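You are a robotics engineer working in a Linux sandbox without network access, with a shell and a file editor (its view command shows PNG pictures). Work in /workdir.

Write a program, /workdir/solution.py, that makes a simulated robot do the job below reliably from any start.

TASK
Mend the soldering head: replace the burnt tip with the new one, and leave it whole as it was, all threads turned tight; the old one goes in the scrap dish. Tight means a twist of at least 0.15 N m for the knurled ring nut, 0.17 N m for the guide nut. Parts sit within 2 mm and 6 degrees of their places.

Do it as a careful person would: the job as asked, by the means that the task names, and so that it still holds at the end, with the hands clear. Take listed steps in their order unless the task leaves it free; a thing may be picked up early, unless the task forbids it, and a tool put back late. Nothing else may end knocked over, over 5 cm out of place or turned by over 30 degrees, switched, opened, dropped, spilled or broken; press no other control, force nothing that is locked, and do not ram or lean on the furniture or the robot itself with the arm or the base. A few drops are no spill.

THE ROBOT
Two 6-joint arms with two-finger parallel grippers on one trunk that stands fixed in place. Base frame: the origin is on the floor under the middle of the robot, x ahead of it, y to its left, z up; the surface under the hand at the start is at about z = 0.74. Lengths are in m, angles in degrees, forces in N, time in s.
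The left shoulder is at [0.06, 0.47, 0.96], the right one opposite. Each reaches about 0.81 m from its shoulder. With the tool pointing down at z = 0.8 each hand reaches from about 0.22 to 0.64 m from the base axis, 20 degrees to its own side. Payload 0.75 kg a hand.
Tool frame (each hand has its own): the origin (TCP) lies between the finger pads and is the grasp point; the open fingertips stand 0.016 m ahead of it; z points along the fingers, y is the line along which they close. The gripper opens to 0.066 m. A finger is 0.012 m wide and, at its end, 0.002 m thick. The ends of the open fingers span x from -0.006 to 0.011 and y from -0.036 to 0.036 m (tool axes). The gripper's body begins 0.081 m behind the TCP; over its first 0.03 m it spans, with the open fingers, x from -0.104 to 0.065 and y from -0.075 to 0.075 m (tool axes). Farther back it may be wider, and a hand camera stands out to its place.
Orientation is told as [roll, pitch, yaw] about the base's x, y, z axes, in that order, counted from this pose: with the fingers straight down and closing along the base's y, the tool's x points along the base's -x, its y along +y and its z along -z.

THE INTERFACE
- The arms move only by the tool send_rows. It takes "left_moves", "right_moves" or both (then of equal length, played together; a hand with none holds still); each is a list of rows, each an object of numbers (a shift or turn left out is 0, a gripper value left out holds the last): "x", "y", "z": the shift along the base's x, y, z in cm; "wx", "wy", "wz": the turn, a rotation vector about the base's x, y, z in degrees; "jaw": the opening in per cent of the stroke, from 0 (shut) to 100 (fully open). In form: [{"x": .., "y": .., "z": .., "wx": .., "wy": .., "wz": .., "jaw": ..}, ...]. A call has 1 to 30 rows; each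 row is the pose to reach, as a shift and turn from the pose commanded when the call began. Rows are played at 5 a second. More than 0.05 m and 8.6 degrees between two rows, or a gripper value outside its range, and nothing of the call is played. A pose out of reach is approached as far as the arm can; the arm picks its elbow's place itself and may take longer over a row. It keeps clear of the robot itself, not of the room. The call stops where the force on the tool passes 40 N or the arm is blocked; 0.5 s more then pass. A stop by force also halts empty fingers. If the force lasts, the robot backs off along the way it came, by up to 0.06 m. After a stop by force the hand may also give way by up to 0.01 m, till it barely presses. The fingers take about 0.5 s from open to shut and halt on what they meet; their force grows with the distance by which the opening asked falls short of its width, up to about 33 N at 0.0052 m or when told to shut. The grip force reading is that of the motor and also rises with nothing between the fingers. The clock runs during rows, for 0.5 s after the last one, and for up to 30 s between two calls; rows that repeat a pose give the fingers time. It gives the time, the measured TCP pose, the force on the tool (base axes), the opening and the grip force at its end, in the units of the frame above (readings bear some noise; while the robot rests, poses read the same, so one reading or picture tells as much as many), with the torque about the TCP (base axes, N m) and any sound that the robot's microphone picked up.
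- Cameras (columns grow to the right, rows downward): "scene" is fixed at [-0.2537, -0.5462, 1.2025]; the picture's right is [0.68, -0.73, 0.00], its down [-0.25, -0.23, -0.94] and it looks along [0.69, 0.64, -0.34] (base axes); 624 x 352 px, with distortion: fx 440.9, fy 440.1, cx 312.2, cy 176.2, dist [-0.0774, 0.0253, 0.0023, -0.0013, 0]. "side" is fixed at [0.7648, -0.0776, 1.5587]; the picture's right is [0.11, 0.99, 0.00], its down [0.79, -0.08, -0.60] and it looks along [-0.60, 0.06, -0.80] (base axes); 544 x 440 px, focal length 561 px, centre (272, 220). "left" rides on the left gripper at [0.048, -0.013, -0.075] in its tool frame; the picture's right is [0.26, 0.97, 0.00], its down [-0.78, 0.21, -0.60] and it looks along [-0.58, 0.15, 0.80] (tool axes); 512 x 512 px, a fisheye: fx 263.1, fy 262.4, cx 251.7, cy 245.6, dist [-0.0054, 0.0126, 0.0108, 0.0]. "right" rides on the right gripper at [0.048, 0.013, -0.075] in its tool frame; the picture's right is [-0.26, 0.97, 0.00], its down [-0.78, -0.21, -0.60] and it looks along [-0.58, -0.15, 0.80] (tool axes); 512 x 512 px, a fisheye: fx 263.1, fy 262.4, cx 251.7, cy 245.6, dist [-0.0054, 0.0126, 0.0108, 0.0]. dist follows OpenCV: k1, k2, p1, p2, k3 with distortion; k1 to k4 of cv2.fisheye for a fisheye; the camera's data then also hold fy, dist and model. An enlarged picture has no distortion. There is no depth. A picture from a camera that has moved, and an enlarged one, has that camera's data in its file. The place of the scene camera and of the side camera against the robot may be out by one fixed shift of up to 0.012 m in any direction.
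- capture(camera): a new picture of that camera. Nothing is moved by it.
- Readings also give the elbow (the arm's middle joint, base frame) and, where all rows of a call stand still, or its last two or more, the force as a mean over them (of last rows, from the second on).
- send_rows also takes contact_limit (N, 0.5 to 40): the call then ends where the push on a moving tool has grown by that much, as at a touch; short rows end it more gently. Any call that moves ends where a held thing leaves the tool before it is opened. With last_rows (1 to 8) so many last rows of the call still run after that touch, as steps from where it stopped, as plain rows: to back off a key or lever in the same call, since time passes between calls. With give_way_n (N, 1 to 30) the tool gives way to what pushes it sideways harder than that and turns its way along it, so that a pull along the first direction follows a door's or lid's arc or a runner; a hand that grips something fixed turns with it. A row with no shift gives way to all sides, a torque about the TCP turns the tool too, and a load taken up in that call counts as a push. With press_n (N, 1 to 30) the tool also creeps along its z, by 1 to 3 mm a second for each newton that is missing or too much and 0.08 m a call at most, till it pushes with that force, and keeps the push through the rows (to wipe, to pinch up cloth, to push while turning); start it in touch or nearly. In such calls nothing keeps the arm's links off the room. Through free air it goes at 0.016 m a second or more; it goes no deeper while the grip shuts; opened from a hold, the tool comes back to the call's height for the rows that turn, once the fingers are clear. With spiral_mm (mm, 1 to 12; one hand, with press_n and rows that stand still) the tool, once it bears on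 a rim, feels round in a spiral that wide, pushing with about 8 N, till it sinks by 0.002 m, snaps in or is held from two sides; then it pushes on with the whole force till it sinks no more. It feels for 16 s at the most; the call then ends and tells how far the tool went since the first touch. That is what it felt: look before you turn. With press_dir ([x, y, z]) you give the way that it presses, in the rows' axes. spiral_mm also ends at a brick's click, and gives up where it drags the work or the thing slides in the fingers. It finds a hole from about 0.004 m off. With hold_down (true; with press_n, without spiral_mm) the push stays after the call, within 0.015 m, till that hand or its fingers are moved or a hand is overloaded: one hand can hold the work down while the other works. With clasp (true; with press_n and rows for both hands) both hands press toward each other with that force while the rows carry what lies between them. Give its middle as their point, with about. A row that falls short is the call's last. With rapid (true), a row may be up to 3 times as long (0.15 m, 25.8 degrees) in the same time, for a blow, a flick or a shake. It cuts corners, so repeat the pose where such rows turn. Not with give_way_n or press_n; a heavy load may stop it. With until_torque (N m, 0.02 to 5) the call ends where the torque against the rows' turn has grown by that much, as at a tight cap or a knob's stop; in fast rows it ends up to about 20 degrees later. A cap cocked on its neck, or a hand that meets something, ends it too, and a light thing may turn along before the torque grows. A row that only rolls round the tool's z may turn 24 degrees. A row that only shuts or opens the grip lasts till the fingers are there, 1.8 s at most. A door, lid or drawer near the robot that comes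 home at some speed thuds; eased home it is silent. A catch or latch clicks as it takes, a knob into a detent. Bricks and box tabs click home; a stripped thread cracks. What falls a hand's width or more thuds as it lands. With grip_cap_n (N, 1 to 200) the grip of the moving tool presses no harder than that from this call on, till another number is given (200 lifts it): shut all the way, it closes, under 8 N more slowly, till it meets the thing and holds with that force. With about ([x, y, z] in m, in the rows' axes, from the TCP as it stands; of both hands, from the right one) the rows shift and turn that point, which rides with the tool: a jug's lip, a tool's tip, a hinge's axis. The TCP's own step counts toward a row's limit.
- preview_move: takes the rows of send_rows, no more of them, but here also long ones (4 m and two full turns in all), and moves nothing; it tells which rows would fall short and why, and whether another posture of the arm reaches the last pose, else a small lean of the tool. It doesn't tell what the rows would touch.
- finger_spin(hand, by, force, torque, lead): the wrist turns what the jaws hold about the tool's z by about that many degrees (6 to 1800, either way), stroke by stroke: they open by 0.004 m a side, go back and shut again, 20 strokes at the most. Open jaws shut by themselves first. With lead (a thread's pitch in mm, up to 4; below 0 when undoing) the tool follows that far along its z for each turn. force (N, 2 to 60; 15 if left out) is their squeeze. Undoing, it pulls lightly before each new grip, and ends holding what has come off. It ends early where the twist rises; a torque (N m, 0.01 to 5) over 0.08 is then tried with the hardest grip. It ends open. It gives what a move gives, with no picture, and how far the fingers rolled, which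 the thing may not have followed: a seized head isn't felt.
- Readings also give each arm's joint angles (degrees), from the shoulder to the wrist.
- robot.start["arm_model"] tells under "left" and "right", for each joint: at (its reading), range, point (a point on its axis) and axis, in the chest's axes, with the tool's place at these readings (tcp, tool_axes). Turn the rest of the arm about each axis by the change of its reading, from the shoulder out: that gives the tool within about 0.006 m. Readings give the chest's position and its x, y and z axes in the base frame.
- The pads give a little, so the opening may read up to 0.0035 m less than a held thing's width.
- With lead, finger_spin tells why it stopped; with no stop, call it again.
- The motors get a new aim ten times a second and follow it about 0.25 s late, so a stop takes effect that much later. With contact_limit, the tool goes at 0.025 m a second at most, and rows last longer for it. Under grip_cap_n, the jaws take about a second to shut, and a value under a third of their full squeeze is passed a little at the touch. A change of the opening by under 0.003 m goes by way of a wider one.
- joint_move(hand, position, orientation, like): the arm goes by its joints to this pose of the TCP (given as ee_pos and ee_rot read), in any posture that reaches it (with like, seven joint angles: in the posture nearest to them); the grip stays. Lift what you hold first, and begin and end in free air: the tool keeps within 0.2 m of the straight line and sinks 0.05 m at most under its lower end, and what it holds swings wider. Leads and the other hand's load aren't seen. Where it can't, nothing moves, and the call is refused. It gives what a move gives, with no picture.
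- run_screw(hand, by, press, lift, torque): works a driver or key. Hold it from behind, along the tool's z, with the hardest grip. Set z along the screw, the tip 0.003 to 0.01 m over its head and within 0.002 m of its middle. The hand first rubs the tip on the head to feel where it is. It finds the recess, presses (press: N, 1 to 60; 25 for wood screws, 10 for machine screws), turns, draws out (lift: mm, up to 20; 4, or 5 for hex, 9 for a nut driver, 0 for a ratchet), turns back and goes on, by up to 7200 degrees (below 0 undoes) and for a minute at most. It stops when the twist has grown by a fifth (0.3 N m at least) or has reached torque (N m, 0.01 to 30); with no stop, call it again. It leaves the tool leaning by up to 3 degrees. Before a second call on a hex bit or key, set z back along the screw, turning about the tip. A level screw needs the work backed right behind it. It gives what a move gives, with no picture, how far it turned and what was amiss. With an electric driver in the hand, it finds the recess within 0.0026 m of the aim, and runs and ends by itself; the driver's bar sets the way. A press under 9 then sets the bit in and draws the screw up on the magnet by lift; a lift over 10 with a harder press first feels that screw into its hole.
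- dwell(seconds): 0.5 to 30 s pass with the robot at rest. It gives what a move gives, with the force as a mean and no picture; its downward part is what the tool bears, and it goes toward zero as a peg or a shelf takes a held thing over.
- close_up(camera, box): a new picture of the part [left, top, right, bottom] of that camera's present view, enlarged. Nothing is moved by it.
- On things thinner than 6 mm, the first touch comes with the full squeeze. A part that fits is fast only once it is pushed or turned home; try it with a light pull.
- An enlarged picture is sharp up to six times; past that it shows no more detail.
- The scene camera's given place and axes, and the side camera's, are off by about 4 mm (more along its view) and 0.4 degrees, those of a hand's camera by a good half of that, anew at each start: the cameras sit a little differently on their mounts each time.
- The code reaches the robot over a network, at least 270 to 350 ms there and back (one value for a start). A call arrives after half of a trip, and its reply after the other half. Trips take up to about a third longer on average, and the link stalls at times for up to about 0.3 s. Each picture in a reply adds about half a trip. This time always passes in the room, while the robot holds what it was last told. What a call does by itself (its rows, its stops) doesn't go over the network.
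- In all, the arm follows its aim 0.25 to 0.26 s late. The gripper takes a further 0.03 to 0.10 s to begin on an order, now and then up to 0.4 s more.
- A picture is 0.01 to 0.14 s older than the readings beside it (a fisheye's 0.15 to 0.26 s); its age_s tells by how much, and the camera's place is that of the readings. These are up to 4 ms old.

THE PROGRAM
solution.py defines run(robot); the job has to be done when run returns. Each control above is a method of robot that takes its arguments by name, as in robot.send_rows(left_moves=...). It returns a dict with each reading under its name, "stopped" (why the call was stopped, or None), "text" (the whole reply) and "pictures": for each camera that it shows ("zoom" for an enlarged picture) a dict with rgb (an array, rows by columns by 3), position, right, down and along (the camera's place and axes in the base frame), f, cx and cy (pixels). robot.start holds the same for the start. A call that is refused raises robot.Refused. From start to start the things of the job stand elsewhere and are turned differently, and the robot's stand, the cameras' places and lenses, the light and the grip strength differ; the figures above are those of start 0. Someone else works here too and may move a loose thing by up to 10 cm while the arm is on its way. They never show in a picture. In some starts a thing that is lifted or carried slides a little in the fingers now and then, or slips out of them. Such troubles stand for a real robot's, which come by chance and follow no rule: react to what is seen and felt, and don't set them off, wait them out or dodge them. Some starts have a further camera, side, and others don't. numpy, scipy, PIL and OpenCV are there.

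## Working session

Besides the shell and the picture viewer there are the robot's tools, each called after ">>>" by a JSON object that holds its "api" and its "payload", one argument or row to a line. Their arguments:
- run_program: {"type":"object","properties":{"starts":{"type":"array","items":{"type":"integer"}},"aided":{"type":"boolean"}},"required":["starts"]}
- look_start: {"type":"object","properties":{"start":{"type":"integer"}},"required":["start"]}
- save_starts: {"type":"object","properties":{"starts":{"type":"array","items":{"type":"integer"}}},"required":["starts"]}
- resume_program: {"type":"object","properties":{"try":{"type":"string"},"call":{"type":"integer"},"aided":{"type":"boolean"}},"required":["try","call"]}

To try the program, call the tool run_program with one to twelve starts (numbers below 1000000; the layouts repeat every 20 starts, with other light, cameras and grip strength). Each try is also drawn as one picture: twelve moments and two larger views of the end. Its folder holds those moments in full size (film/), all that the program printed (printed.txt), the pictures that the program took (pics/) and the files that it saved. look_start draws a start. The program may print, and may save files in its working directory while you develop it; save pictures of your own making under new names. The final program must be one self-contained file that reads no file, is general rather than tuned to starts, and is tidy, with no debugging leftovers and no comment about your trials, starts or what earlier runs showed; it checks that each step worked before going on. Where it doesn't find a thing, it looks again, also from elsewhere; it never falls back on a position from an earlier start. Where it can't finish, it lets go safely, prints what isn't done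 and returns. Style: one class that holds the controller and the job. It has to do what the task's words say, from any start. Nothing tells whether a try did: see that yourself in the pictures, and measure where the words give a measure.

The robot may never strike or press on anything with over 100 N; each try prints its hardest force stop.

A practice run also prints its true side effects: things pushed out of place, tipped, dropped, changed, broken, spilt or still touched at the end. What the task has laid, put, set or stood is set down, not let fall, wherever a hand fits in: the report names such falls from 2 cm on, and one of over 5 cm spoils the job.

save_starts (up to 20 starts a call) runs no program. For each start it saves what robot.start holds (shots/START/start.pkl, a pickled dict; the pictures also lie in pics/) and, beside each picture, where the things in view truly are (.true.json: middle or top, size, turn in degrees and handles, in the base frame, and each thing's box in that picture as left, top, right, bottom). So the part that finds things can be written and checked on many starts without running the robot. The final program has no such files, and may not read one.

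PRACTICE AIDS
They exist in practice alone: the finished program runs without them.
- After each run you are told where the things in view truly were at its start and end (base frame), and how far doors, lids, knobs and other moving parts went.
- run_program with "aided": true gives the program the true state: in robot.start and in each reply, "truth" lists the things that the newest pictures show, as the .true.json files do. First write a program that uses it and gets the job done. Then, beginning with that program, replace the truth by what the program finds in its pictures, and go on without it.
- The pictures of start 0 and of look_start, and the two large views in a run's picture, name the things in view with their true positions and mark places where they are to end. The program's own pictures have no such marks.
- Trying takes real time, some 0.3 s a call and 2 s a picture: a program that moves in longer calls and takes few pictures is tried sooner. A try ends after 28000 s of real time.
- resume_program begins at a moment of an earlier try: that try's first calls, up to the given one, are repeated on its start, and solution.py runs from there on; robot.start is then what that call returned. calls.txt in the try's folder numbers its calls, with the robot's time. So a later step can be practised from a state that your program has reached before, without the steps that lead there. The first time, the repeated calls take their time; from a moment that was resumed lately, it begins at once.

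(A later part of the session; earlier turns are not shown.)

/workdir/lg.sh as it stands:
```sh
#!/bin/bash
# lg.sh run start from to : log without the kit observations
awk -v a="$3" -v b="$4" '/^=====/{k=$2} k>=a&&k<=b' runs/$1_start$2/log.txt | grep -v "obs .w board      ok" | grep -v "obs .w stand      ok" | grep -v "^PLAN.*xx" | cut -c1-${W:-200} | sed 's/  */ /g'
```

```bash
cd /workdir; for s in 120 124; do W=170 ./lg.sh 038 $s 2 5 | grep -vE "settle|miss|TAKES|sweep" | awk '/^=====/{k=$2} k==2||k==5' | head -130; done | cut -c1-170
```

```text
===== 2 take off the guide nut
PLAN guide nut left lean 3 tool 3 side 0
 68 glide r tcp [ -0.47 -71.36 941.55] z [ 0.02 -0.26] hd 55.0 gap 31.8 F [-0.4 -0.8 -0.2] M [-0.04 0.06 0.01] q [57. 37. 58. -1. 85. 4.] g 0.0
 72 glide l tcp [ -1.21 -72.03 904.4 ] z [ 1.43 -2.94] hd -60.2 gap 32.1 F [ 3.3 -5.2 0.9] M [ 0.11 0.08 -0.02] q [60. 51. 39. -1. 87. -3.] g 0.0
 74 obs lz guide nut ok ag 0.59 n 443 sur 2.1 [ 0.21 0.36 0.78 -0.28 0.19 0.04] 0.1s [ -0.07 -70.32 871.23] z [0. 0.] yaw -60.0 TRUE[74] [ 0. -71. 871.] yaw 149.0
 76 glide l tcp [ -0.64 -70.27 887.97] z [ 1.42 -2.66] hd -60.0 gap 32.1 F [-4.5 7.4 -1.2] M [-0.13 -0.05 -0.02] q [60. 51. 42. -1. 85. -3.] g 0.1
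 80 gap l tcp [ -0.14 -69.58 885.56] z [ 1.59 -2.57] hd -60.1 gap 23.4 F [0.7 0. 0.5] M [-0.32 0.2 -0.01] q [60. 51. 43. -1. 84. -3.] g 32.5
 81 glide l tcp [ 0.37 -62.84 895.57] z [ 0.85 -0.93] hd -60.0 gap 23.1 F [ -0.2 3.3 -11.9] M [ 0.13 0.2 -0.01] q [60. 51. 40. -2. 88. -3.] g 32.8
 82 glide l tcp [ -1.95 -70.49 887.16] z [ 1.63 -2.66] hd -60.1 gap 22.8 F [-2. 4.3 -2.3] M [-0.09 -0.06 0.02] q [60. 51. 43. -1. 84. -3.] g 32.6
 83 gap l tcp [ -1.75 -70.48 888.06] z [ 1.63 -2.66] hd -60.1 gap 31.8 F [-3.9 6.1 -1.8] M [-0.18 -0.08 -0.01] q [60. 51. 43. -1. 84. -3.] g 0.1
PLAN turn guide nut right lean 0.0 hd -125
 84 glide l tcp [ -0.39 -67.99 934.82] z [ 2.24 -3.81] hd -60.2 gap 31.8 F [ 8.2 -12.9 1.5] M [0.12 0. 0.01] q [60. 49. 38. -1. 90. -3.] g 0.0
 88 glide r tcp [ -1.07 -71.93 897.12] z [-0.13 -0.11] hd 55.1 gap 31.8 F [-1.5 -1.5 -0.5] M [-0.11 0. 0.05] q [57. 38. 64. -1. 78. 4.] g 0.1
 90 obs rz guide nut ok ag 0.59 n 457 sur 2.5 [ 0.17 -1.45 0.09 -0.42 -0.2 -0. ] 0.1s [ -1.45 -71.27 871.05] z [0.26 0.35] yaw -60.1 TRUE[90] [ -2. -72. 871.] yaw 1
 91 glide r tcp [ -0.6 -70.67 877.35] z [-0.23 -0.21] hd 55.1 gap 31.8 F [-0.3 -1.9 -1.8] M [ 0.05 -0.07 0.05] q [57. 39. 65. -1. 75. 4.] g 0.0
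 100 obs rz guide nut ok ag 0.60 n 455 sur 3.8 [-0.01 0.91 0.62 -0.24 0.49 0.21] 0.1s [ -1.87 -71.43 871.38] z [0.53 0.17] yaw -60.4 TRUE[100] [ -2. -72. 871.] yaw 
 103 obs rz guide nut ok ag 0.59 n 453 sur 1.9 [ 0.29 0.34 0.01 -0.16 0.31 0.13] 0.1s [ -1.96 -71.97 871.18] z [0.65 0.09] yaw -60.5 TRUE[103] [ -2. -72. 871.] yaw 
!!!!! TROUBLE 104 Trouble('the guide nut was stuck') ['<lambda>:1625', 'shelve:1466', 'carry:1444', 'take:1786', 'take:1334']
PLAN guide nut left lean 3 tool 3 side 0
 105 glide r tcp [ -0.73 -70.26 939.61] z [-0.25 -0.31] hd 54.5 gap 32.1 F [4.7 7. 1. ] M [-0.14 0. -0.02] q [57. 37. 58. -1. 85. 5.] g 0.1
 109 glide l tcp [ -3.3 -69.57 901.77] z [ 1.44 -2.35] hd -60.5 gap 31.8 F [ 0.9 1. -1.8] M [-0.05 0.07 -0.02] q [60. 51. 40. -1. 87. -3.] g 0.0
 111 obs lz guide nut ok ag 0.60 n 451 sur 1.3 [-0.07 -0.29 0.52 -0.13 0.01 -0.02] 0.1s [ -1.86 -71.68 871.11] z [0. 0.] yaw -60.5 TRUE[111] [ -2. -72. 871.] yaw -28.
 113 glide l tcp [ -1.22 -72.2 887.19] z [ 1.72 -2.82] hd -60.6 gap 31.8 F [ 1. -2.8 1.8] M [0.05 0.11 0.02] q [60. 51. 42. -1. 84. -3.] g 0.0
 117 gap l tcp [ -1.71 -70.52 882.87] z [ 1.49 -2.38] hd -60.7 gap 23.1 F [ 2.8 -6.8 -0.4] M [0.14 0.13 0.01] q [60. 51. 42. -1. 84. -3.] g 32.8
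 118 glide l tcp [ -1.68 -71.13 906.48] z [ 1.44 -2.52] hd -60.7 gap 23.1 F [-0.5 2.7 -0.1] M [-0.04 0.05 -0.04] q [60. 51. 38. -1. 88. -3.] g 32.7
 120 glide l tcp [ -2.27 -70.35 905.8 ] z [ 1.31 -2.35] hd -60.8 gap 23.1 F [ 5.9 -8.2 0.1] M [ 0.08 0.1 -0.03] q [60. 51. 39. -1. 88. -3.] g 32.7
PLAN put board [-60. 145. 750.8] tilt 0 tool 3
 121 glide l tcp [ -3.14 -68.47 944.48] z [ 2.53 -4.31] hd -60.8 gap 23.1 F [ 7. -12.5 1.9] M [0.17 0. 0. ] q [60. 48. 38. -1. 90. -3.] g 32.3
 124 obs lz guide nut ok ag 0.65 n 407 sur 1.7 [-0.2 0.54 -0.44 -0.74 -0.16 0.1 ] 0.1s [-58.45 146.54 945.24] z [0.05 0.85] yaw -44.8 TRUE[124] [-59. 146. 945.] yaw 
 125 glide l tcp [-60.21 144.9 778.86] z [ 2.33 -1.26] hd -45.2 gap 22.8 F [ 0.4 0.1 -3. ] M [-0.09 -0.15 -0.04] q [ 52. 23. 118. -3. 37. 5.] g 32.4
 127 obs lz guide nut ok ag 0.63 n 411 sur 0.6 [-0.03 0.04 0.09 0.26 -0.07 -0.11] 0.1s [-60.85 144.02 766.92] z [ 0.05 -0.02] yaw -45.1 TRUE[127] [-61. 144. 767.] ya
 129 glide l tcp [-59.55 144.1 770.14] z [ 2.46 -1.63] hd -45.2 gap 22.8 F [ 0.2 -1.2 0.4] M [ 0.11 0.04 -0.03] q [ 52. 24. 118. -3. 35. 5.] g 32.9
 130 gap l tcp [-59.45 143.9 770.24] z [ 2.46 -1.63] hd -45.2 gap 31.8 F [ 0. 0.4 -0.4] M [ 0.17 0.08 -0.04] q [ 52. 24. 118. -3. 35. 5.] g 0.1
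 131 glide l tcp [-56.92 140.6 808.33] z [ 2.79 -1.84] hd -44.8 gap 31.8 F [ 2.8 -2.1 -0.7] M [0.04 0.07 0.01] q [ 52. 19. 117. -3. 41. 5.] g 0.1
 133 obs lz guide nut ok ag 0.71 n 424 sur 1.0 [-0.26 -0.39 0.59 0.03 0.37 -0. ] 0.1s [-59.47 143.4 758.02] z [ 0.17 -0.21] yaw -45.1 TRUE[133] [-59. 143. 758.] ya
MARK 3 134 t 263.2 wall 06:52:40
===== 5 take off the sleeve and the ring nut
PLAN sleeve left lean 0 tool 0 side 0
 211 glide l tcp [ -0.82 -3.65 938.86] z [-0.12 0.55] hd -150.3 gap 34.5 F [ 0.7 -0.9 -1.3] M [-0.04 -0.04 -0.05] q [ 56. 37. 59. -1. 86. -97.] g 0.1
 214 glide l tcp [ 0.53 -5.33 895.92] z [-0.05 -0. ] hd -60.6 gap 26.4 F [-1.5 2. -1.1] M [-0.06 -0.05 0.01] q [56. 38. 64. -1. 78. -7.] g 0.1
 216 obs lz sleeve ok ag 0.74 n 180 sur 1.7 [-0.35 0.35 0.49 -0.08 -0.05 -0.01] 0.1s [ -1.08 -2.33 852.01] z [0. 0.] yaw -60.6 TRUE[216] [ -1. -2. 852.] yaw -91.
 217 glide l tcp [ 0.3 -5.15 873.41] z [-0.01 -0.09] hd -60.6 gap 26.4 F [-0.2 1. -1. ] M [-0.15 -0.09 0. ] q [56. 39. 67. -1. 75. -7.] g 0.1
 218 gap l tcp [ 0.5 -5.05 873.81] z [-0.01 -0.09] hd -60.6 gap 11.4 F [-0.1 0.9 0.8] M [-0.15 -0.07 0. ] q [56. 39. 67. -1. 75. -7.] g 8.5
 219 glide l tcp [ -0.88 -2.82 885.38] z [-0.65 0.93] hd -60.5 gap 11.4 F [ 1.1 -2.3 -7.3] M [ 0.02 -0.02 -0.02] q [56. 39. 65. -1. 78. -7.] g 9.0
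 220 glide l tcp [ 1.48 -6.33 877.62] z [ 0.12 -0.14] hd -60.6 gap 11.4 F [ 1.3 -2.5 0.9] M [-0.1 -0.1 -0.03] q [56. 39. 66. -1. 75. -7.] g 9.1
 221 gap l tcp [ 1.3 -5.54 874.62] z [ 0.17 -0.23] hd -60.6 gap 26.4 F [ 4.6 -6.5 -0.5] M [ 0.13 0.1 -0.01] q [56. 39. 67. -1. 75. -7.] g 0.0
PLAN turn ring nut left lean 0.0 hd 30
 222 glide l tcp [ 0.9 -5.39 946.87] z [ 0.32 -0.38] hd -60.7 gap 26.4 F [-1.6 3.3 -1.6] M [-0.1 -0.07 -0.03] q [56. 36. 58. -1. 86. -7.] g 0.0
 225 glide l tcp [ -1.66 -4.13 865.94] z [ 0.18 -0.12] hd -150.6 gap 34.5 F [ 3.5 -5.6 -0.4] M [0.01 0.06 0.04] q [ 56. 39. 68. -1. 73. -97.] g 0.0
 227 obs lz ring nut ok ag 0.53 n 423 sur 0.9 [ 0.13 -0.39 -0.5 0.08 0.5 -0.01] 0.1s [ -1.24 -2.47 837.25] z [ 0.17 -0.42] yaw -60.7 TRUE[227] [ -1. -2. 837.] ya
 229 glide l tcp [ -2.12 -2.26 843.4 ] z [0.14 0.01] hd -150.7 gap 34.5 F [-0.1 0.9 -0.5] M [-0.14 -0.07 -0.02] q [ 56. 40. 70. -1. 70. -97.] g 0.0
 234 obs lz ring nut ok ag 0.58 n 440 sur 1.9 [ 0.38 0.2 -0.19 -0.1 -0.19 0.02] 0.1s [ -0.92 -2.76 837.32] z [ 0.18 -0.28] yaw -60.6 TRUE[234] [ -1. -2. 837.] ya
 239 obs lz ring nut ok ag 0.56 n 439 sur 1.7 [-0.16 -0.3 0.22 -0.01 -0.11 -0. ] 0.1s [ -1.24 -2.69 837.67] z [ 0.16 -0.24] yaw -60.6 TRUE[239] [ -1. -2. 837.] ya
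!!!!! TROUBLE 241 Trouble('the sleeve was stuck') ['bare_tip:1470', 'shelve:1466', 'carry:1444', 'take:1786', 'take:1334']
PLAN sleeve left lean 0 tool 0 side 0
 242 glide l tcp [ -2.6 -1.13 939.3 ] z [ 0.08 -0.27] hd -150.6 gap 33.9 F [-1.5 1.9 -2.1] M [-0.08 -0.05 0. ] q [ 56. 35. 61. -1. 84. -97.] g 0.1
 245 glide l tcp [ 0.11 -5.72 893.91] z [-0.18 0.24] hd -45.5 gap 25.8 F [ 1.1 -1.6 -0.7] M [-0.07 -0.05 0.02] q [56. 38. 64. -1. 78. 8.] g 0.1
 247 obs lz sleeve ok ag 0.69 n 186 sur 1.1 [-0.29 0.18 0.52 -0.12 -0.18 0. ] 0.1s [ -1.11 -2.48 851.97] z [0.12 0.01] yaw -45.6 TRUE[247] [ -1. -2. 852.] yaw 
 249 glide l tcp [ 1.89 -6.14 872.04] z [ 0.07 -0.09] hd -45.7 gap 25.8 F [ 3.4 -3.4 1.2] M [ 0.12 0.07 -0.03] q [56. 40. 66. -1. 75. 8.] g 0.1
 251 gap l tcp [ 0.17 -3.95 872.62] z [-0.4 0.58] hd -45.5 gap 11.7 F [-0.7 0.7 0.2] M [-0.16 -0.09 0.02] q [56. 40. 66. -1. 75. 8.] g 12.1
 252 glide l tcp [ 0.77 -4.39 892.53] z [-0.53 0.86] hd -45.6 gap 11.7 F [ 2.3 -3.7 -1.6] M [-0.03 -0.03 -0.01] q [56. 39. 64. -1. 79. 8.] g 13.0
 254 glide l tcp [ -0.19 -3.01 946.98] z [-0.35 0.65] hd -45.3 gap 11.7 F [ 0.9 -2.4 -0.7] M [ 0.12 0.08 -0.01] q [56. 36. 58. -1. 87. 8.] g 12.6
PLAN put board [-58. 194. 750.8] tilt 0 tool 1
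 255 glide l tcp [ -0.07 -2.89 972.39] z [-0.28 0.57] hd -45.5 gap 11.7 F [ 4.8 -6.9 0.8] M [ 0.1 0.09 -0.02] q [56. 36. 53. -1. 92. 8.] g 11.9
 258 obs lz sleeve ok ag 0.72 n 258 sur 1.1 [-0.6 -0.12 0.38 0.3 0.03 0.03] 0.1s [-57.31 194.47 958.21] z [-0.8 0.31] yaw -45.0 TRUE[258] [-58. 195. 958.] ya
 259 glide l tcp [-55.33 192.36 811.17] z [-0.2 0.16] hd -45.0 gap 11.7 F [-3. 1.9 -0.8] M [-0.06 -0.11 -0.08] q [ 45. 15. 123. -1. 43. -3.] g 12.3
 260 obs lw stand NO ag 0.00 n 0 sur 0.0 [-0. 0. -0. 0. 0. 0.] 0.0s
 261 obs lz sleeve ok ag 0.74 n 258 sur 0.5 [-0.09 -0.04 0.36 0.1 -0.27 0.02] 0.1s [-57.08 193.74 790.79] z [-0.49 0.37] yaw -45.1 TRUE[261] [-57. 194. 790.] ya
 263 glide l tcp [-55.24 192.21 790.17] z [-0.57 0.33] hd -45.1 gap 11.7 F [-2.5 1.8 -0.8] M [-0.09 -0.11 -0.03] q [ 45. 18. 123. -1. 39. -3.] g 12.4
 264 glide l tcp [-54.63 191.43 789.17] z [-0.22 0.25] hd -45.0 gap 11.7 F [-1.5 0.8 4.6] M [0.07 0.05 0. ] q [ 45. 19. 123. -1. 39. -3.] g 12.8
 265 gap l tcp [-54.73 191.12 789.18] z [-0.3 0.18] hd -45.0 gap 25.5 F [-0.6 1.2 0.5] M [ 0.09 0. -0.07] q [ 45. 19. 123. -1. 39. -3.] g 0.1
 266 glide l tcp [-53.79 188.65 827.04] z [ 0.05 -0.32] hd -45.3 gap 25.5 F [ 1.1 -1.4 -0.1] M [ 0.06 -0.01 -0.04] q [ 45. 13. 122. -1. 45. -3.] g 0.0
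 268 obs lz sleeve ok ag 0.75 n 231 sur 1.0 [-0.37 -0.27 0.81 0.08 -0.01 0. ] 0.1s [-56.51 193. 769.07] z [-0.05 -0.03] yaw -45.1 TRUE[268] [-57. 193. 769.] ya
 269 obs lz ring nut ok ag 0.73 n 394 sur 0.9 [-0.21 0.08 -0.07 0.1 -0.4 0. ] 0.1s [-56.55 193.16 758.98] z [-0.33 0.14] yaw -45.1 TRUE[269] [-57. 193. 759.] ya
 271 obs lz burnt tip NO ag 0.16 n 28 sur 0.5 [-0.16 -0.02 -0.35 -0.04 -0.24 0. ] 0.1s [-56.53 193.01 781.08] z [-0.12 -0.01] yaw -45.1 TRUE[271] [ -1. -2. 862.] yaw
===== 2 take off the guide nut
PLAN guide nut left lean 0 tool 0 side 0
 71 glide l tcp [ -4.93 -71.69 941.21] z [-0.26 0.04] hd -125.6 gap 31.8 F [-2.1 1.5 -0.7] M [-0.05 -0.01 -0.01] q [ 53. 47. 39. 3. 92. -71.] g 0.0
 74 glide l tcp [ -5.62 -69.41 897.65] z [-0.44 0.41] hd -60.5 gap 31.8 F [ 1.2 -1.6 -1.3] M [ 0.02 0.1 -0.01] q [53. 47. 48. 3. 84. -6.] g 0.1
 76 obs lz guide nut ok ag 0.63 n 461 sur 1.5 [ 0.09 0.25 0.53 -0.25 0.06 0.03] 0.1s [ -3.33 -72.04 871.17] z [0. 0.] yaw -60.3 TRUE[76] [ -3. -73. 871.] yaw 161.0
 81 glide l tcp [ -2.98 -72.34 882.7 ] z [-0.11 0.11] hd -60.2 gap 31.8 F [ 1.5 -1.3 -1.2] M [-0.15 -0.04 -0.02] q [53. 48. 48. 3. 82. -6.] g 0.0
 89 gap l tcp [ -3.07 -71.65 883.98] z [-0.01 -0.06] hd -60.4 gap 23.2 F [ 3.9 -4. 0.4] M [0.08 0.14 0.01] q [53. 48. 49. 3. 82. -6.] g 32.6
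 90 glide l tcp [ -2.2 -66.27 896.53] z [-0.75 1. ] hd -59.6 gap 22.9 F [ 0.1 0.7 -11.3] M [0.12 0.22 0.03] q [52. 48. 47. 3. 85. -6.] g 33.1
 91 glide l tcp [ -9.42 -76.4 884.84] z [-0.14 -0.25] hd -61.1 gap 22.8 F [ 0.2 -0.7 -1.1] M [-0.05 -0.05 0.04] q [53. 48. 49. 3. 82. -6.] g 32.8
 92 gap l tcp [ -5.77 -74.12 884.94] z [-0.14 -0.25] hd -60.7 gap 31.9 F [ 4.3 -7.8 1.1] M [0.15 0.11 0.01] q [53. 48. 49. 3. 82. -6.] g 1.0
PLAN turn guide nut left lean 0.0 hd 55
 93 glide l tcp [ -4.43 -72.61 943.42] z [-0.04 -0.4 ] hd -60.6 gap 31.8 F [-2.6 4.1 -2.8] M [-0.15 -0.06 -0.03] q [53. 47. 39. 3. 92. -6.] g 0.1
 95 obs lw stand NO ag 0.48 n 295 sur 7.1 [-3.62 -4.59 -0.38 -0.63 0.55 -0.3 ] 0.1s
 96 glide l tcp [ -8.49 -78.16 897.28] z [ 0.23 -0.09] hd -128.0 gap 31.8 F [ 3.1 -4.9 0.2] M [-0.08 0.03 0.03] q [ 54. 48. 46. 3. 84. -73.] g 0.0
 98 obs lz guide nut ok ag 0.62 n 457 sur 1.2 [ 0.14 0.09 0.73 0.59 -0.01 0.03] 0.1s [ -9.3 -77.33 871.5 ] z [-0.48 -0.24] yaw -62.8 TRUE[98] [ -9. -78. 871.] yaw
 100 glide l tcp [ -9.63 -78.27 881.5 ] z [ 0.13 -0.39] hd -127.5 gap 31.8 F [-2.2 2.9 -1.4] M [-0.06 -0.04 0.02] q [ 54. 48. 49. 3. 81. -72.] g 0.1
!!!!! TROUBLE 106 Trouble('the guide nut was stuck') ['<lambda>:1625', 'shelve:1466', 'carry:1444', 'take:1786', 'take:1334']
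PLAN guide nut left lean 0 tool 0 side 0
 107 glide l tcp [ -8.67 -78.16 945.03] z [ 0.64 -0.51] hd -127.7 gap 32.1 F [-0.9 2.2 -0.6] M [0.04 0.06 0. ] q [ 54. 47. 38. 3. 92. -72.] g 0.0
 110 glide l tcp [ -7.82 -75.9 898.19] z [-0.22 0.13] hd -47.7 gap 32.1 F [ 10.2 -11.5 0.4] M [0.1 0.11 0.02] q [53. 48. 46. 3. 85. 7.] g 0.0
 112 obs lz guide nut ok ag 0.63 n 454 sur 0.9 [ 0.03 0.1 0.38 -0.13 -0.03 0.01] 0.1s [ -9.26 -77.28 871.11] z [0. 0.] yaw -47.7 TRUE[112] [ -9. -78. 871.] yaw -165
 115 glide l tcp [-10.08 -76.87 885.07] z [-0.12 0.34] hd -47.7 gap 32.1 F [-0.1 -0.5 -0.8] M [ 0.08 0.13 -0.04] q [54. 48. 48. 3. 83. 8.] g 0.0
 117 gap l tcp [ -9.09 -76.99 885.44] z [0.08 0.13] hd -47.7 gap 23.5 F [-0.5 -2.7 -0.1] M [-0.08 -0.02 0.01] q [54. 48. 48. 3. 82. 8.] g 33.4
 118 glide l tcp [ -5.07 -72.65 900.92] z [-0.26 0.64] hd -47.2 gap 23.1 F [ 4.5 -3.6 -10.8] M [ 0.03 0.11 -0.05] q [53. 48. 45. 3. 86. 8.] g 33.1
 119 glide l tcp [-14.19 -84.15 888.54] z [ 0.53 -0.67] hd -48.7 gap 22.8 F [ 7.7 -13.6 -0.4] M [0.13 0.02 0.02] q [54. 48. 48. 3. 82. 7.] g 32.7
 120 gap l tcp [-11.31 -81.28 887.46] z [ 0.41 -0.53] hd -48.1 gap 32.0 F [ 5.7 -8.7 0.3] M [-0.02 0.01 0. ] q [54. 48. 48. 3. 82. 8.] g 0.9
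PLAN turn guide nut left lean 0.0 hd 55
 121 glide l tcp [-10.57 -80.99 945.02] z [ 0.76 -0.88] hd -47.9 gap 31.8 F [-4.6 6.5 -1.8] M [-0.14 -0.07 0.02] q [54. 47. 38. 3. 92. 8.] g 0.1
 123 obs lw stand NO ag 0.43 n 294 sur 3.5 [-3.02 -0.11 -0.25 0. 0.45 -0.18] 0.1s
 124 glide l tcp [-13.25 -83.7 898.89] z [ 0.07 -0. ] hd -129.8 gap 31.8 F [-3.5 5. -2.1] M [-0.15 -0.05 -0.01] q [ 54. 49. 44. 3. 86. -74.] g 0.1
 126 obs lz guide nut ok ag 0.61 n 459 sur 1.7 [ 0.36 -0.11 0.98 0.61 -0.06 0.01] 0.1s [-14.51 -84.78 871.59] z [-0.46 -0.32] yaw -49.8 TRUE[126] [-14. -85. 871.] ya
 129 glide l tcp [-14.81 -83.94 880.2 ] z [-0.07 -0.02] hd -129.9 gap 31.8 F [ 2.8 -3.1 -0.9] M [0.09 0.1 0. ] q [ 54. 49. 47. 3. 82. -74.] g 0.1
!!!!! TROUBLE 130 Trouble('the guide nut was stuck') ['<lambda>:1625', 'shelve:1466', 'carry:1444', 'take:1786', 'take:1334']
PLAN guide nut left lean 0 tool 0 side 0
 131 glide l tcp [-14.68 -84.05 946.38] z [ 0.17 -0.2 ] hd -129.5 gap 32.4 F [-6.4 9. -2.2] M [-0.15 -0.04 -0.02] q [ 54. 49. 35. 3. 95. -73.] g 0.1
 134 glide l tcp [-14.4 -84.44 905.81] z [ 0.17 -0.29] hd -49.9 gap 32.4 F [ 5.9 -7.5 0.9] M [ 0.14 0.12 -0.01] q [54. 48. 44. 3. 86. 6.] g 0.0
 136 obs lz guide nut ok ag 0.62 n 455 sur 1.0 [ 0.03 0. 0.55 -0.03 0.04 0.03] 0.1s [-14.45 -84.58 871.15] z [0. 0.] yaw -49.7 TRUE[136] [-14. -85. 871.] yaw -118
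 138 glide l tcp [-13.57 -86.06 887.54] z [ 0.24 -0.27] hd -49.6 gap 32.4 F [ 0.5 -0.4 1. ] M [0.09 0.11 0.01] q [54. 49. 45. 3. 84. 7.] g 0.1
 142 gap l tcp [-13.93 -84.69 884.3 ] z [0.2 0.08] hd -49.4 gap 23.1 F [-3.4 4.6 -0.6] M [-0.16 0.11 0.03] q [54. 49. 46. 3. 83. 7.] g 33.2
 143 glide l tcp [-12.17 -80.85 899.68] z [-0.19 0.69] hd -49.1 gap 23.2 F [ 3.2 -3.1 -9.7] M [0. 0.24 0.03] q [54. 49. 43. 3. 87. 7.] g 32.9
 144 glide l tcp [-23.01 -92.92 885.79] z [ 0.22 -0.56] hd -50.5 gap 22.8 F [-2.5 -0.3 -2.4] M [-0.01 -0.12 0.03] q [56. 49. 46. 3. 83. 7.] g 32.8
 145 gap l tcp [-20.1 -90.04 885.76] z [ 0.32 -0.21] hd -50.2 gap 32.1 F [-3.4 1.9 -2.6] M [-0.13 -0.05 0.01] q [55. 49. 46. 3. 83. 7.] g 0.8
PLAN turn guide nut left lean 0.0 hd 55
 146 glide l tcp [-18.59 -89.58 943.23] z [ 0.51 -0.43] hd -50.1 gap 31.8 F [ 5.1 -7.5 2.1] M [ 0.13 0.13 -0.01] q [55. 49. 34. 3. 94. 7.] g 0.0
 148 obs lw stand NO ag 0.29 n 294 sur 3.4 [-2.99 0.99 -0.19 0.16 0.42 -0.05] 0.1s
 149 glide l tcp [-24.51 -94.46 896.24] z [ 0.07 -0.08] hd -133.5 gap 31.8 F [ 1.8 -3. -0.2] M [-0.01 -0.02 -0.01] q [ 56. 50. 43. 3. 86. -76.] g 0.0
 151 obs lz guide nut ok ag 0.63 n 457 sur 1.3 [ 0.11 0.23 0.76 0.79 0.22 -0.01] 0.1s [-23.53 -93.81 871.46] z [-0.46 -0.6 ] yaw -53.5 TRUE[151] [-23. -94. 871.] ya
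 154 glide l tcp [-23.25 -94.21 878.53] z [0.03 0.21] hd -133.6 gap 31.8 F [ 2.8 -4.3 -0.7] M [ 0.03 0.02 -0.03] q [ 56. 50. 45. 3. 83. -76.] g 0.1
!!!!! TROUBLE 161 Trouble('the guide nut was stuck') ['<lambda>:1625', 'shelve:1466', 'carry:1444', 'take:1786', 'take:1334']
PLAN guide nut left lean 0 tool 0 side 0
 162 glide l tcp [-23.59 -93.36 936.91] z [ 0.85 -0.96] hd -133.6 gap 31.7 F [ 2.1 -2.4 -1.1] M [ 0. 0.01 -0.01] q [ 56. 48. 38. 3. 91. -76.] g 0.1
 165 glide l tcp [-23.07 -93.77 907.53] z [ 0.25 -0.23] hd -53.5 gap 31.7 F [-6.8 9.6 -2.2] M [-0.16 -0.03 -0.04] q [56. 49. 41. 3. 88. 4.] g 0.0
 167 obs lz guide nut ok ag 0.61 n 449 sur 1.7 [0.14 0.07 0.76 0.01 0.25 0.01] 0.1s [-23.41 -93.82 871.22] z [0. 0.] yaw -53.4 TRUE[167] [-23. -95. 871.] yaw -83.0 tilt
 169 glide l tcp [-23.66 -95.05 889.42] z [ 0.12 -0.24] hd -53.5 gap 31.7 F [-5.9 9.8 -1.2] M [-0.12 -0.05 0.04] q [56. 50. 44. 3. 85. 4.] g 0.1
 174 gap l tcp [-23.02 -93.79 885.69] z [0.24 0.1 ] hd -53.3 gap 23.2 F [ 5.2 -7.6 3.7] M [ 0.15 0.13 -0.02] q [56. 50. 44. 2. 84. 4.] g 32.8
 175 glide l tcp [-23.68 -93.71 907.97] z [0.16 0.05] hd -53.3 gap 23.2 F [-4.5 6. -2.4] M [-0.03 -0.1 0.01] q [56. 50. 41. 3. 88. 4.] g 33.1
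 177 glide l tcp [-22.47 -94.09 914.32] z [ 0.48 -0.08] hd -53.3 gap 23.2 F [ 4.7 -6.4 1.2] M [ 0.08 0.08 -0.03] q [56. 50. 39. 2. 89. 4.] g 33.5
PLAN put board [-60. 145. 750.8] tilt 0 tool 0
 178 glide l tcp [-23.73 -93.66 952.35] z [ 1.16 -1.32] hd -53.3 gap 23.2 F [-4.5 5.7 -4. ] M [-0.05 -0.07 -0.07] q [56. 48. 35. 2. 94. 4.] g 33.2
 181 obs lz guide nut ok ag 0.70 n 404 sur 1.0 [-0.22 0.28 -0.13 -0.37 -0.28 0.17] 0.1s [-61.34 147.23 944.01] z [-0.43 0.79] yaw -45.0 TRUE[181] [-61. 147. 944.] ya
 182 glide l tcp [-58.67 144.67 784.76] z [0.49 0.64] hd -45.4 gap 23.2 F [-2. 1.4 -0.6] M [-0.05 -0.06 0.05] q [ 40. 22. 118. 1. 38. -3.] g 33.1
 184 obs lz guide nut ok ag 0.67 n 411 sur 0.6 [-0.07 0.03 0.25 0.21 0.07 0.02] 0.1s [-59.65 143.42 770.21] z [-0.16 -0.23] yaw -45.3 TRUE[184] [-60. 143. 770.] ya
 186 glide l tcp [-58.72 144. 773.11] z [0.32 0.2 ] hd -45.1 gap 23.2 F [-2.5 0.7 1.1] M [-0.11 -0.08 0.04] q [ 40. 24. 118. 2. 36. -3.] g 33.2
 187 glide l tcp [-58.15 143.76 772.98] z [0.46 0.06] hd -45.1 gap 23.2 F [-1.1 2.5 2.7] M [-0.01 -0.04 -0.04] q [ 40. 24. 118. 2. 36. -3.] g 32.7
 188 gap l tcp [-57.69 144.27 773. ] z [0.6 0.21] hd -45.1 gap 32.2 F [0.1 0.2 1.7] M [0.07 0.11 0.04] q [ 40. 24. 118. 2. 36. -3.] g 0.1
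 189 glide l tcp [-57.81 143.83 809.12] z [ 0.75 -0.06] hd -44.9 gap 32.2 F [-0.9 0.5 -1.6] M [-0.11 -0.14 0.03] q [ 40. 18. 118. 2. 42. -3.] g 0.1
 191 obs lz guide nut ok ag 0.74 n 445 sur 1.1 [ 0.47 -0.41 0.65 -0.33 0.11 0.01] 0.2s [-58.22 143.32 758.04] z [0.22 0.11] yaw -44.9 TRUE[191] [-58. 143. 758.] yaw 
MARK 3 192 t 373.5 wall 06:54:39
===== 5 take off the sleeve and the ring nut
PLAN sleeve left lean 0 tool 0 side 0
 261 glide l tcp [-12.94 -24.62 935.12] z [-0.18 0.5 ] hd -128.2 gap 34.0 F [ 4.3 -5.2 0.6] M [ 0.08 0.07 -0.04] q [ 51. 35. 62. 3. 82. -76.] g 0.0
 264 glide l tcp [-11.5 -27.7 897.59] z [ 0.1 -0.09] hd -53.1 gap 26.0 F [0. 0.6 1.2] M [ 0.1 0.11 -0.02] q [51. 37. 67. 3. 75. -1.] g 0.0
 266 obs lz sleeve ok ag 0.71 n 187 sur 1.5 [-0.52 -0.14 0.75 0.07 -0.05 0. ] 0.1s [-13.63 -25.44 852.01] z [0. 0.] yaw -53.1 TRUE[266] [-14. -25. 852.] yaw -99.
 268 glide l tcp [-10.87 -28.59 872.78] z [-0.18 0.16] hd -53.2 gap 26.0 F [ 0.2 1.3 -0.7] M [-0.11 -0.07 0.01] q [51. 38. 68. 3. 72. -1.] g 0.0
 271 gap l tcp [-11.85 -27.9 871.49] z [-0.24 0.23] hd -53.2 gap 11.6 F [-1.5 0.2 -0.1] M [-0.1 -0.09 0. ] q [51. 38. 69. 3. 72. -1.] g 11.4
 272 glide l tcp [-13.26 -25.92 881.33] z [-0.9 1.12] hd -53.2 gap 11.4 F [ 6.2 -9. -6.7] M [0.08 0.13 0.02] q [51. 38. 67. 3. 75. -1.] g 11.2
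 STOP 274 send_rows stopped in row 7 (left hand): the held thing left the tool; the commanded pose is now the measured one
!!!!! TROUBLE 274 Trouble('the sleeve left the fingers') ['bare_tip:1470', 'shelve:1466', 'carry:1444', 'take:1786', 'take:1335', 'glide:1767', 'glide:857', 'follow:1771'
FIND 274 sleeve
 276 glide l tcp [-11.6 -27.22 941.22] z [ 0.04 -0.14] hd -53.2 gap 0.0 F [-0.8 1.3 -1.5] M [-0.09 -0.06 0.02] q [50. 35. 61. 3. 82. -1.] g 25.4
 278 gap l tcp [-13.16 -25.31 941.93] z [ 0.06 -0.09] hd -51.6 gap 66.0 F [-0.5 0.1 -0.5] M [0.12 0.08 0.02] q [51. 34. 62. 3. 82. 1.] g 0.0
 280 obs lz sleeve ok ag 0.67 n 169 sur 0.9 [-0.21 0.57 0.8 0. 0.07 -0. ] 0.1s [-13.54 -25.09 852.49] z [ 0.07 -0.01] yaw -8.1 TRUE[280] [-13. -25. 852.] yaw
FOUND 280 sleeve stand [-13.54 -25.09 852.49] z [ 0.07 -0.01] yaw -8.1 tilt 0 TRUE[280] [-13. -25. 852.] yaw -99.0 tilt 0
PLAN sleeve left lean 0 tool 0 side -0
 283 glide l tcp [ -9.99 -25.58 898.36] z [-0.07 0.12] hd -53.1 gap 26.0 F [-1.3 2.1 -1.2] M [-0.07 -0.04 0.01] q [50. 36. 67. 3. 75. -1.] g 0.0
 285 obs lz sleeve ok ag 0.72 n 185 sur 0.5 [-0.08 0.04 0.42 0.02 -0.06 0. ] 0.1s [-13.5 -25.14 852.76] z [0.03 0. ] yaw -53.1 TRUE[285] [-13. -25. 852.] yaw 
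 288 glide l tcp [-11.24 -27.41 873.68] z [ 0.18 -0.15] hd -53.2 gap 26.0 F [ 2.5 -3.4 -0.9] M [-0.02 -0.04 0. ] q [51. 38. 69. 3. 71. -1.] g 0.0
 289 gap l tcp [-11.34 -27.31 873.78] z [ 0.18 -0.15] hd -53.2 gap 11.6 F [ 2.2 -2.4 0.4] M [-0.11 -0.07 0. ] q [51. 38. 69. 3. 71. -1.] g 11.6
 290 glide l tcp [-13.42 -24.81 884.83] z [-0.53 0.82] hd -53.2 gap 11.4 F [ 1.1 -2.1 -9. ] M [-0.09 -0.05 0.02] q [51. 37. 68. 3. 74. -1.] g 11.2
 291 glide l tcp [-11.22 -27.65 878.5 ] z [ 0.12 -0.06] hd -53.3 gap 11.4 F [-3.3 2.6 3.4] M [ 0.02 -0.02 -0.01] q [51. 37. 69. 3. 72. -1.] g 10.9
 292 gap l tcp [-10.64 -28.36 878.78] z [ 0.25 -0.22] hd -53.3 gap 26.4 F [ 0. -0.7 -0.6] M [0.06 0.1 0. ] q [51. 38. 69. 3. 72. -1.] g 0.0
PLAN turn ring nut left lean 0.0 hd 60
 293 glide l tcp [-10.45 -29.65 945.81] z [ 0.56 -0.61] hd -53.2 gap 26.4 F [-0.5 -0.3 -1.1] M [-0.09 -0.04 -0.02] q [51. 35. 61. 3. 82. -1.] g 0.0
 296 glide l tcp [-14.07 -25.01 868.72] z [0.06 0.1 ] hd -128.3 gap 34.4 F [-4.4 5.2 -1.2] M [-0.13 -0.11 -0.01] q [ 51. 37. 71. 3. 70. -76.] g 0.0
 298 obs lz ring nut ok ag 0.50 n 390 sur 1.7 [ 0.62 -0.28 -1.41 0.16 -0.05 -0. ] 0.1s [-13.29 -25.51 837.48] z [-0.12 -0.03] yaw -53.1 TRUE[298] [-13. -25. 837.] ya
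 300 glide l tcp [-13.05 -25.94 843.3 ] z [ 0.09 -0.02] hd -128.0 gap 34.4 F [ 4.3 -4.9 -0.7] M [0.11 0.08 0. ] q [ 51. 39. 72. 3. 67. -76.] g 0.1
 304 obs lz ring nut ok ag 0.66 n 402 sur 1.8 [ 0.53 -0.29 -0.42 0.03 -0.08 -0.01] 0.1s [-13.23 -25.87 837.3 ] z [-0.16 0.01] yaw -53.0 TRUE[304] [-13. -25. 837.] ya
!!!!! TROUBLE 306 Trouble('the sleeve was stuck') ['bare_tip:1470', 'shelve:1466', 'carry:1444', 'take:1786', 'take:1334']
PLAN sleeve left lean 0 tool 0 side 0
 307 glide l tcp [-14.17 -25.76 942.21] z [ 0.1 -0.06] hd -127.7 gap 34.0 F [ 0.9 -1.4 0.1] M [-0.02 -0.1 0.05] q [ 51. 34. 62. 3. 82. -75.] g 0.1
 310 glide l tcp [-11.31 -28.45 895.71] z [ 0.08 -0.04] hd -52.9 gap 26.0 F [-1.9 4.2 -3. ] M [-0.1 -0.08 -0.03] q [51. 37. 67. 3. 75. -1.] g 0.2
 312 obs lz sleeve ok ag 0.68 n 189 sur 0.6 [-0.07 -0.01 0.41 -0.1 0.08 -0. ] 0.1s [-13.27 -25.76 852.38] z [-0.06 0.08] yaw -53.0 TRUE[312] [-13. -25. 852.] ya
 313 glide l tcp [-11.38 -29.23 875.04] z [ 0.21 -0.17] hd -52.8 gap 26.0 F [-1.1 0.8 -1.1] M [-0.11 -0.12 -0.01] q [51. 38. 69. 3. 71. -0.] g 0.0
 316 gap l tcp [-11.77 -28.33 873.96] z [ 0.06 -0.01] hd -53.2 gap 11.3 F [-0.5 1.2 -0.2] M [0.11 0.09 0.01] q [51. 38. 69. 3. 71. -1.] g 13.1
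 317 glide l tcp [-12.61 -27.22 894.12] z [-0.04 0.17] hd -53.2 gap 11.3 F [ 2.4 -3.5 -1.4] M [ 0.04 0.09 -0.03] q [51. 37. 67. 3. 75. -1.] g 13.3
 319 glide l tcp [-12.59 -27.08 947.51] z [-0.07 0.21] hd -53.1 gap 11.3 F [-2.5 3. -2.5] M [-0.02 -0.05 0.05] q [51. 35. 60. 3. 83. -1.] g 13.1
PLAN put board [-58. 194. 750.8] tilt 0 tool 0
 320 glide l tcp [-13.25 -26.38 972.45] z [-0.19 0.38] hd -53.2 gap 11.3 F [ 3.7 -4. -0.1] M [ 0.11 0.09 -0.01] q [51. 34. 56. 3. 88. -1.] g 13.1
 323 obs lz sleeve ok ag 0.73 n 259 sur 1.0 [-0.26 -0.36 0.54 0.08 0.01 0.13] 0.1s [-58.64 196.39 953.93] z [-0.46 0.12] yaw -29.9 TRUE[323] [-58. 196. 953.] ya
 324 glide l tcp [-54.39 191.97 811.68] z [ 0.39 -0.35] hd -30.3 gap 11.3 F [-2.5 2. -1.3] M [-0.07 -0.1 0.01] q [ 33. 15. 124. 3. 40. 4.] g 13.4
 326 obs lz sleeve ok ag 0.71 n 259 sur 0.4 [-0.14 -0.04 0.35 0.01 0.01 -0. ] 0.1s [-57.49 192.89 790.18] z [-0.31 0.33] yaw -30.1 TRUE[326] [-57. 193. 790.] ya
 328 glide l tcp [-54.51 192.08 790.77] z [ 0.24 -0.2 ] hd -30.0 gap 11.3 F [-1.5 2.1 -0.7] M [-0.05 -0.07 -0.01] q [ 33. 18. 124. 3. 36. 4.] g 13.2
 329 glide l tcp [-54.4 191.2 790.88] z [ 0.14 -0.16] hd -30.4 gap 11.3 F [-1.9 1.8 1.3] M [ 0.07 0.02 -0.06] q [ 33. 18. 124. 3. 36. 4.] g 13.1
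 330 gap l tcp [-53.82 191.27 790.86] z [ 0.34 -0.25] hd -29.9 gap 26.3 F [0.5 1.2 1. ] M [0.06 0.17 0.04] q [ 33. 18. 124. 3. 36. 4.] g 0.0
 331 glide l tcp [-51.85 189.76 826.96] z [ 0.62 -0.58] hd -30.1 gap 26.3 F [ 0.1 -0.9 -1. ] M [-0.02 0.07 0. ] q [ 33. 13. 123. 3. 42. 4.] g 0.0
 333 obs lz sleeve ok ag 0.75 n 231 sur 1.0 [-0.02 -0.4 0.88 0.1 -0.04 0. ] 0.1s [-57.11 192.33 769.08] z [-0.07 -0.04] yaw -30.2 TRUE[333] [-57. 192. 769.] ya
 334 obs lz ring nut ok ag 0.72 n 388 sur 1.6 [-0.12 0.5 -0.18 -0.35 -0.01 -0.01] 0.1s [-56.99 192.76 759.01] z [0.05 0.19] yaw -30.2 TRUE[334] [-57. 193. 759.] yaw 
 336 obs lz burnt tip NO ag 0.11 n 29 sur 0.5 [-0.16 -0.06 -0.29 -0.09 -0.21 0. ] 0.1s [-57.1 192.35 781.05] z [-0.05 -0.07] yaw -30.2 TRUE[336] [-13. -25. 862.] yaw
```

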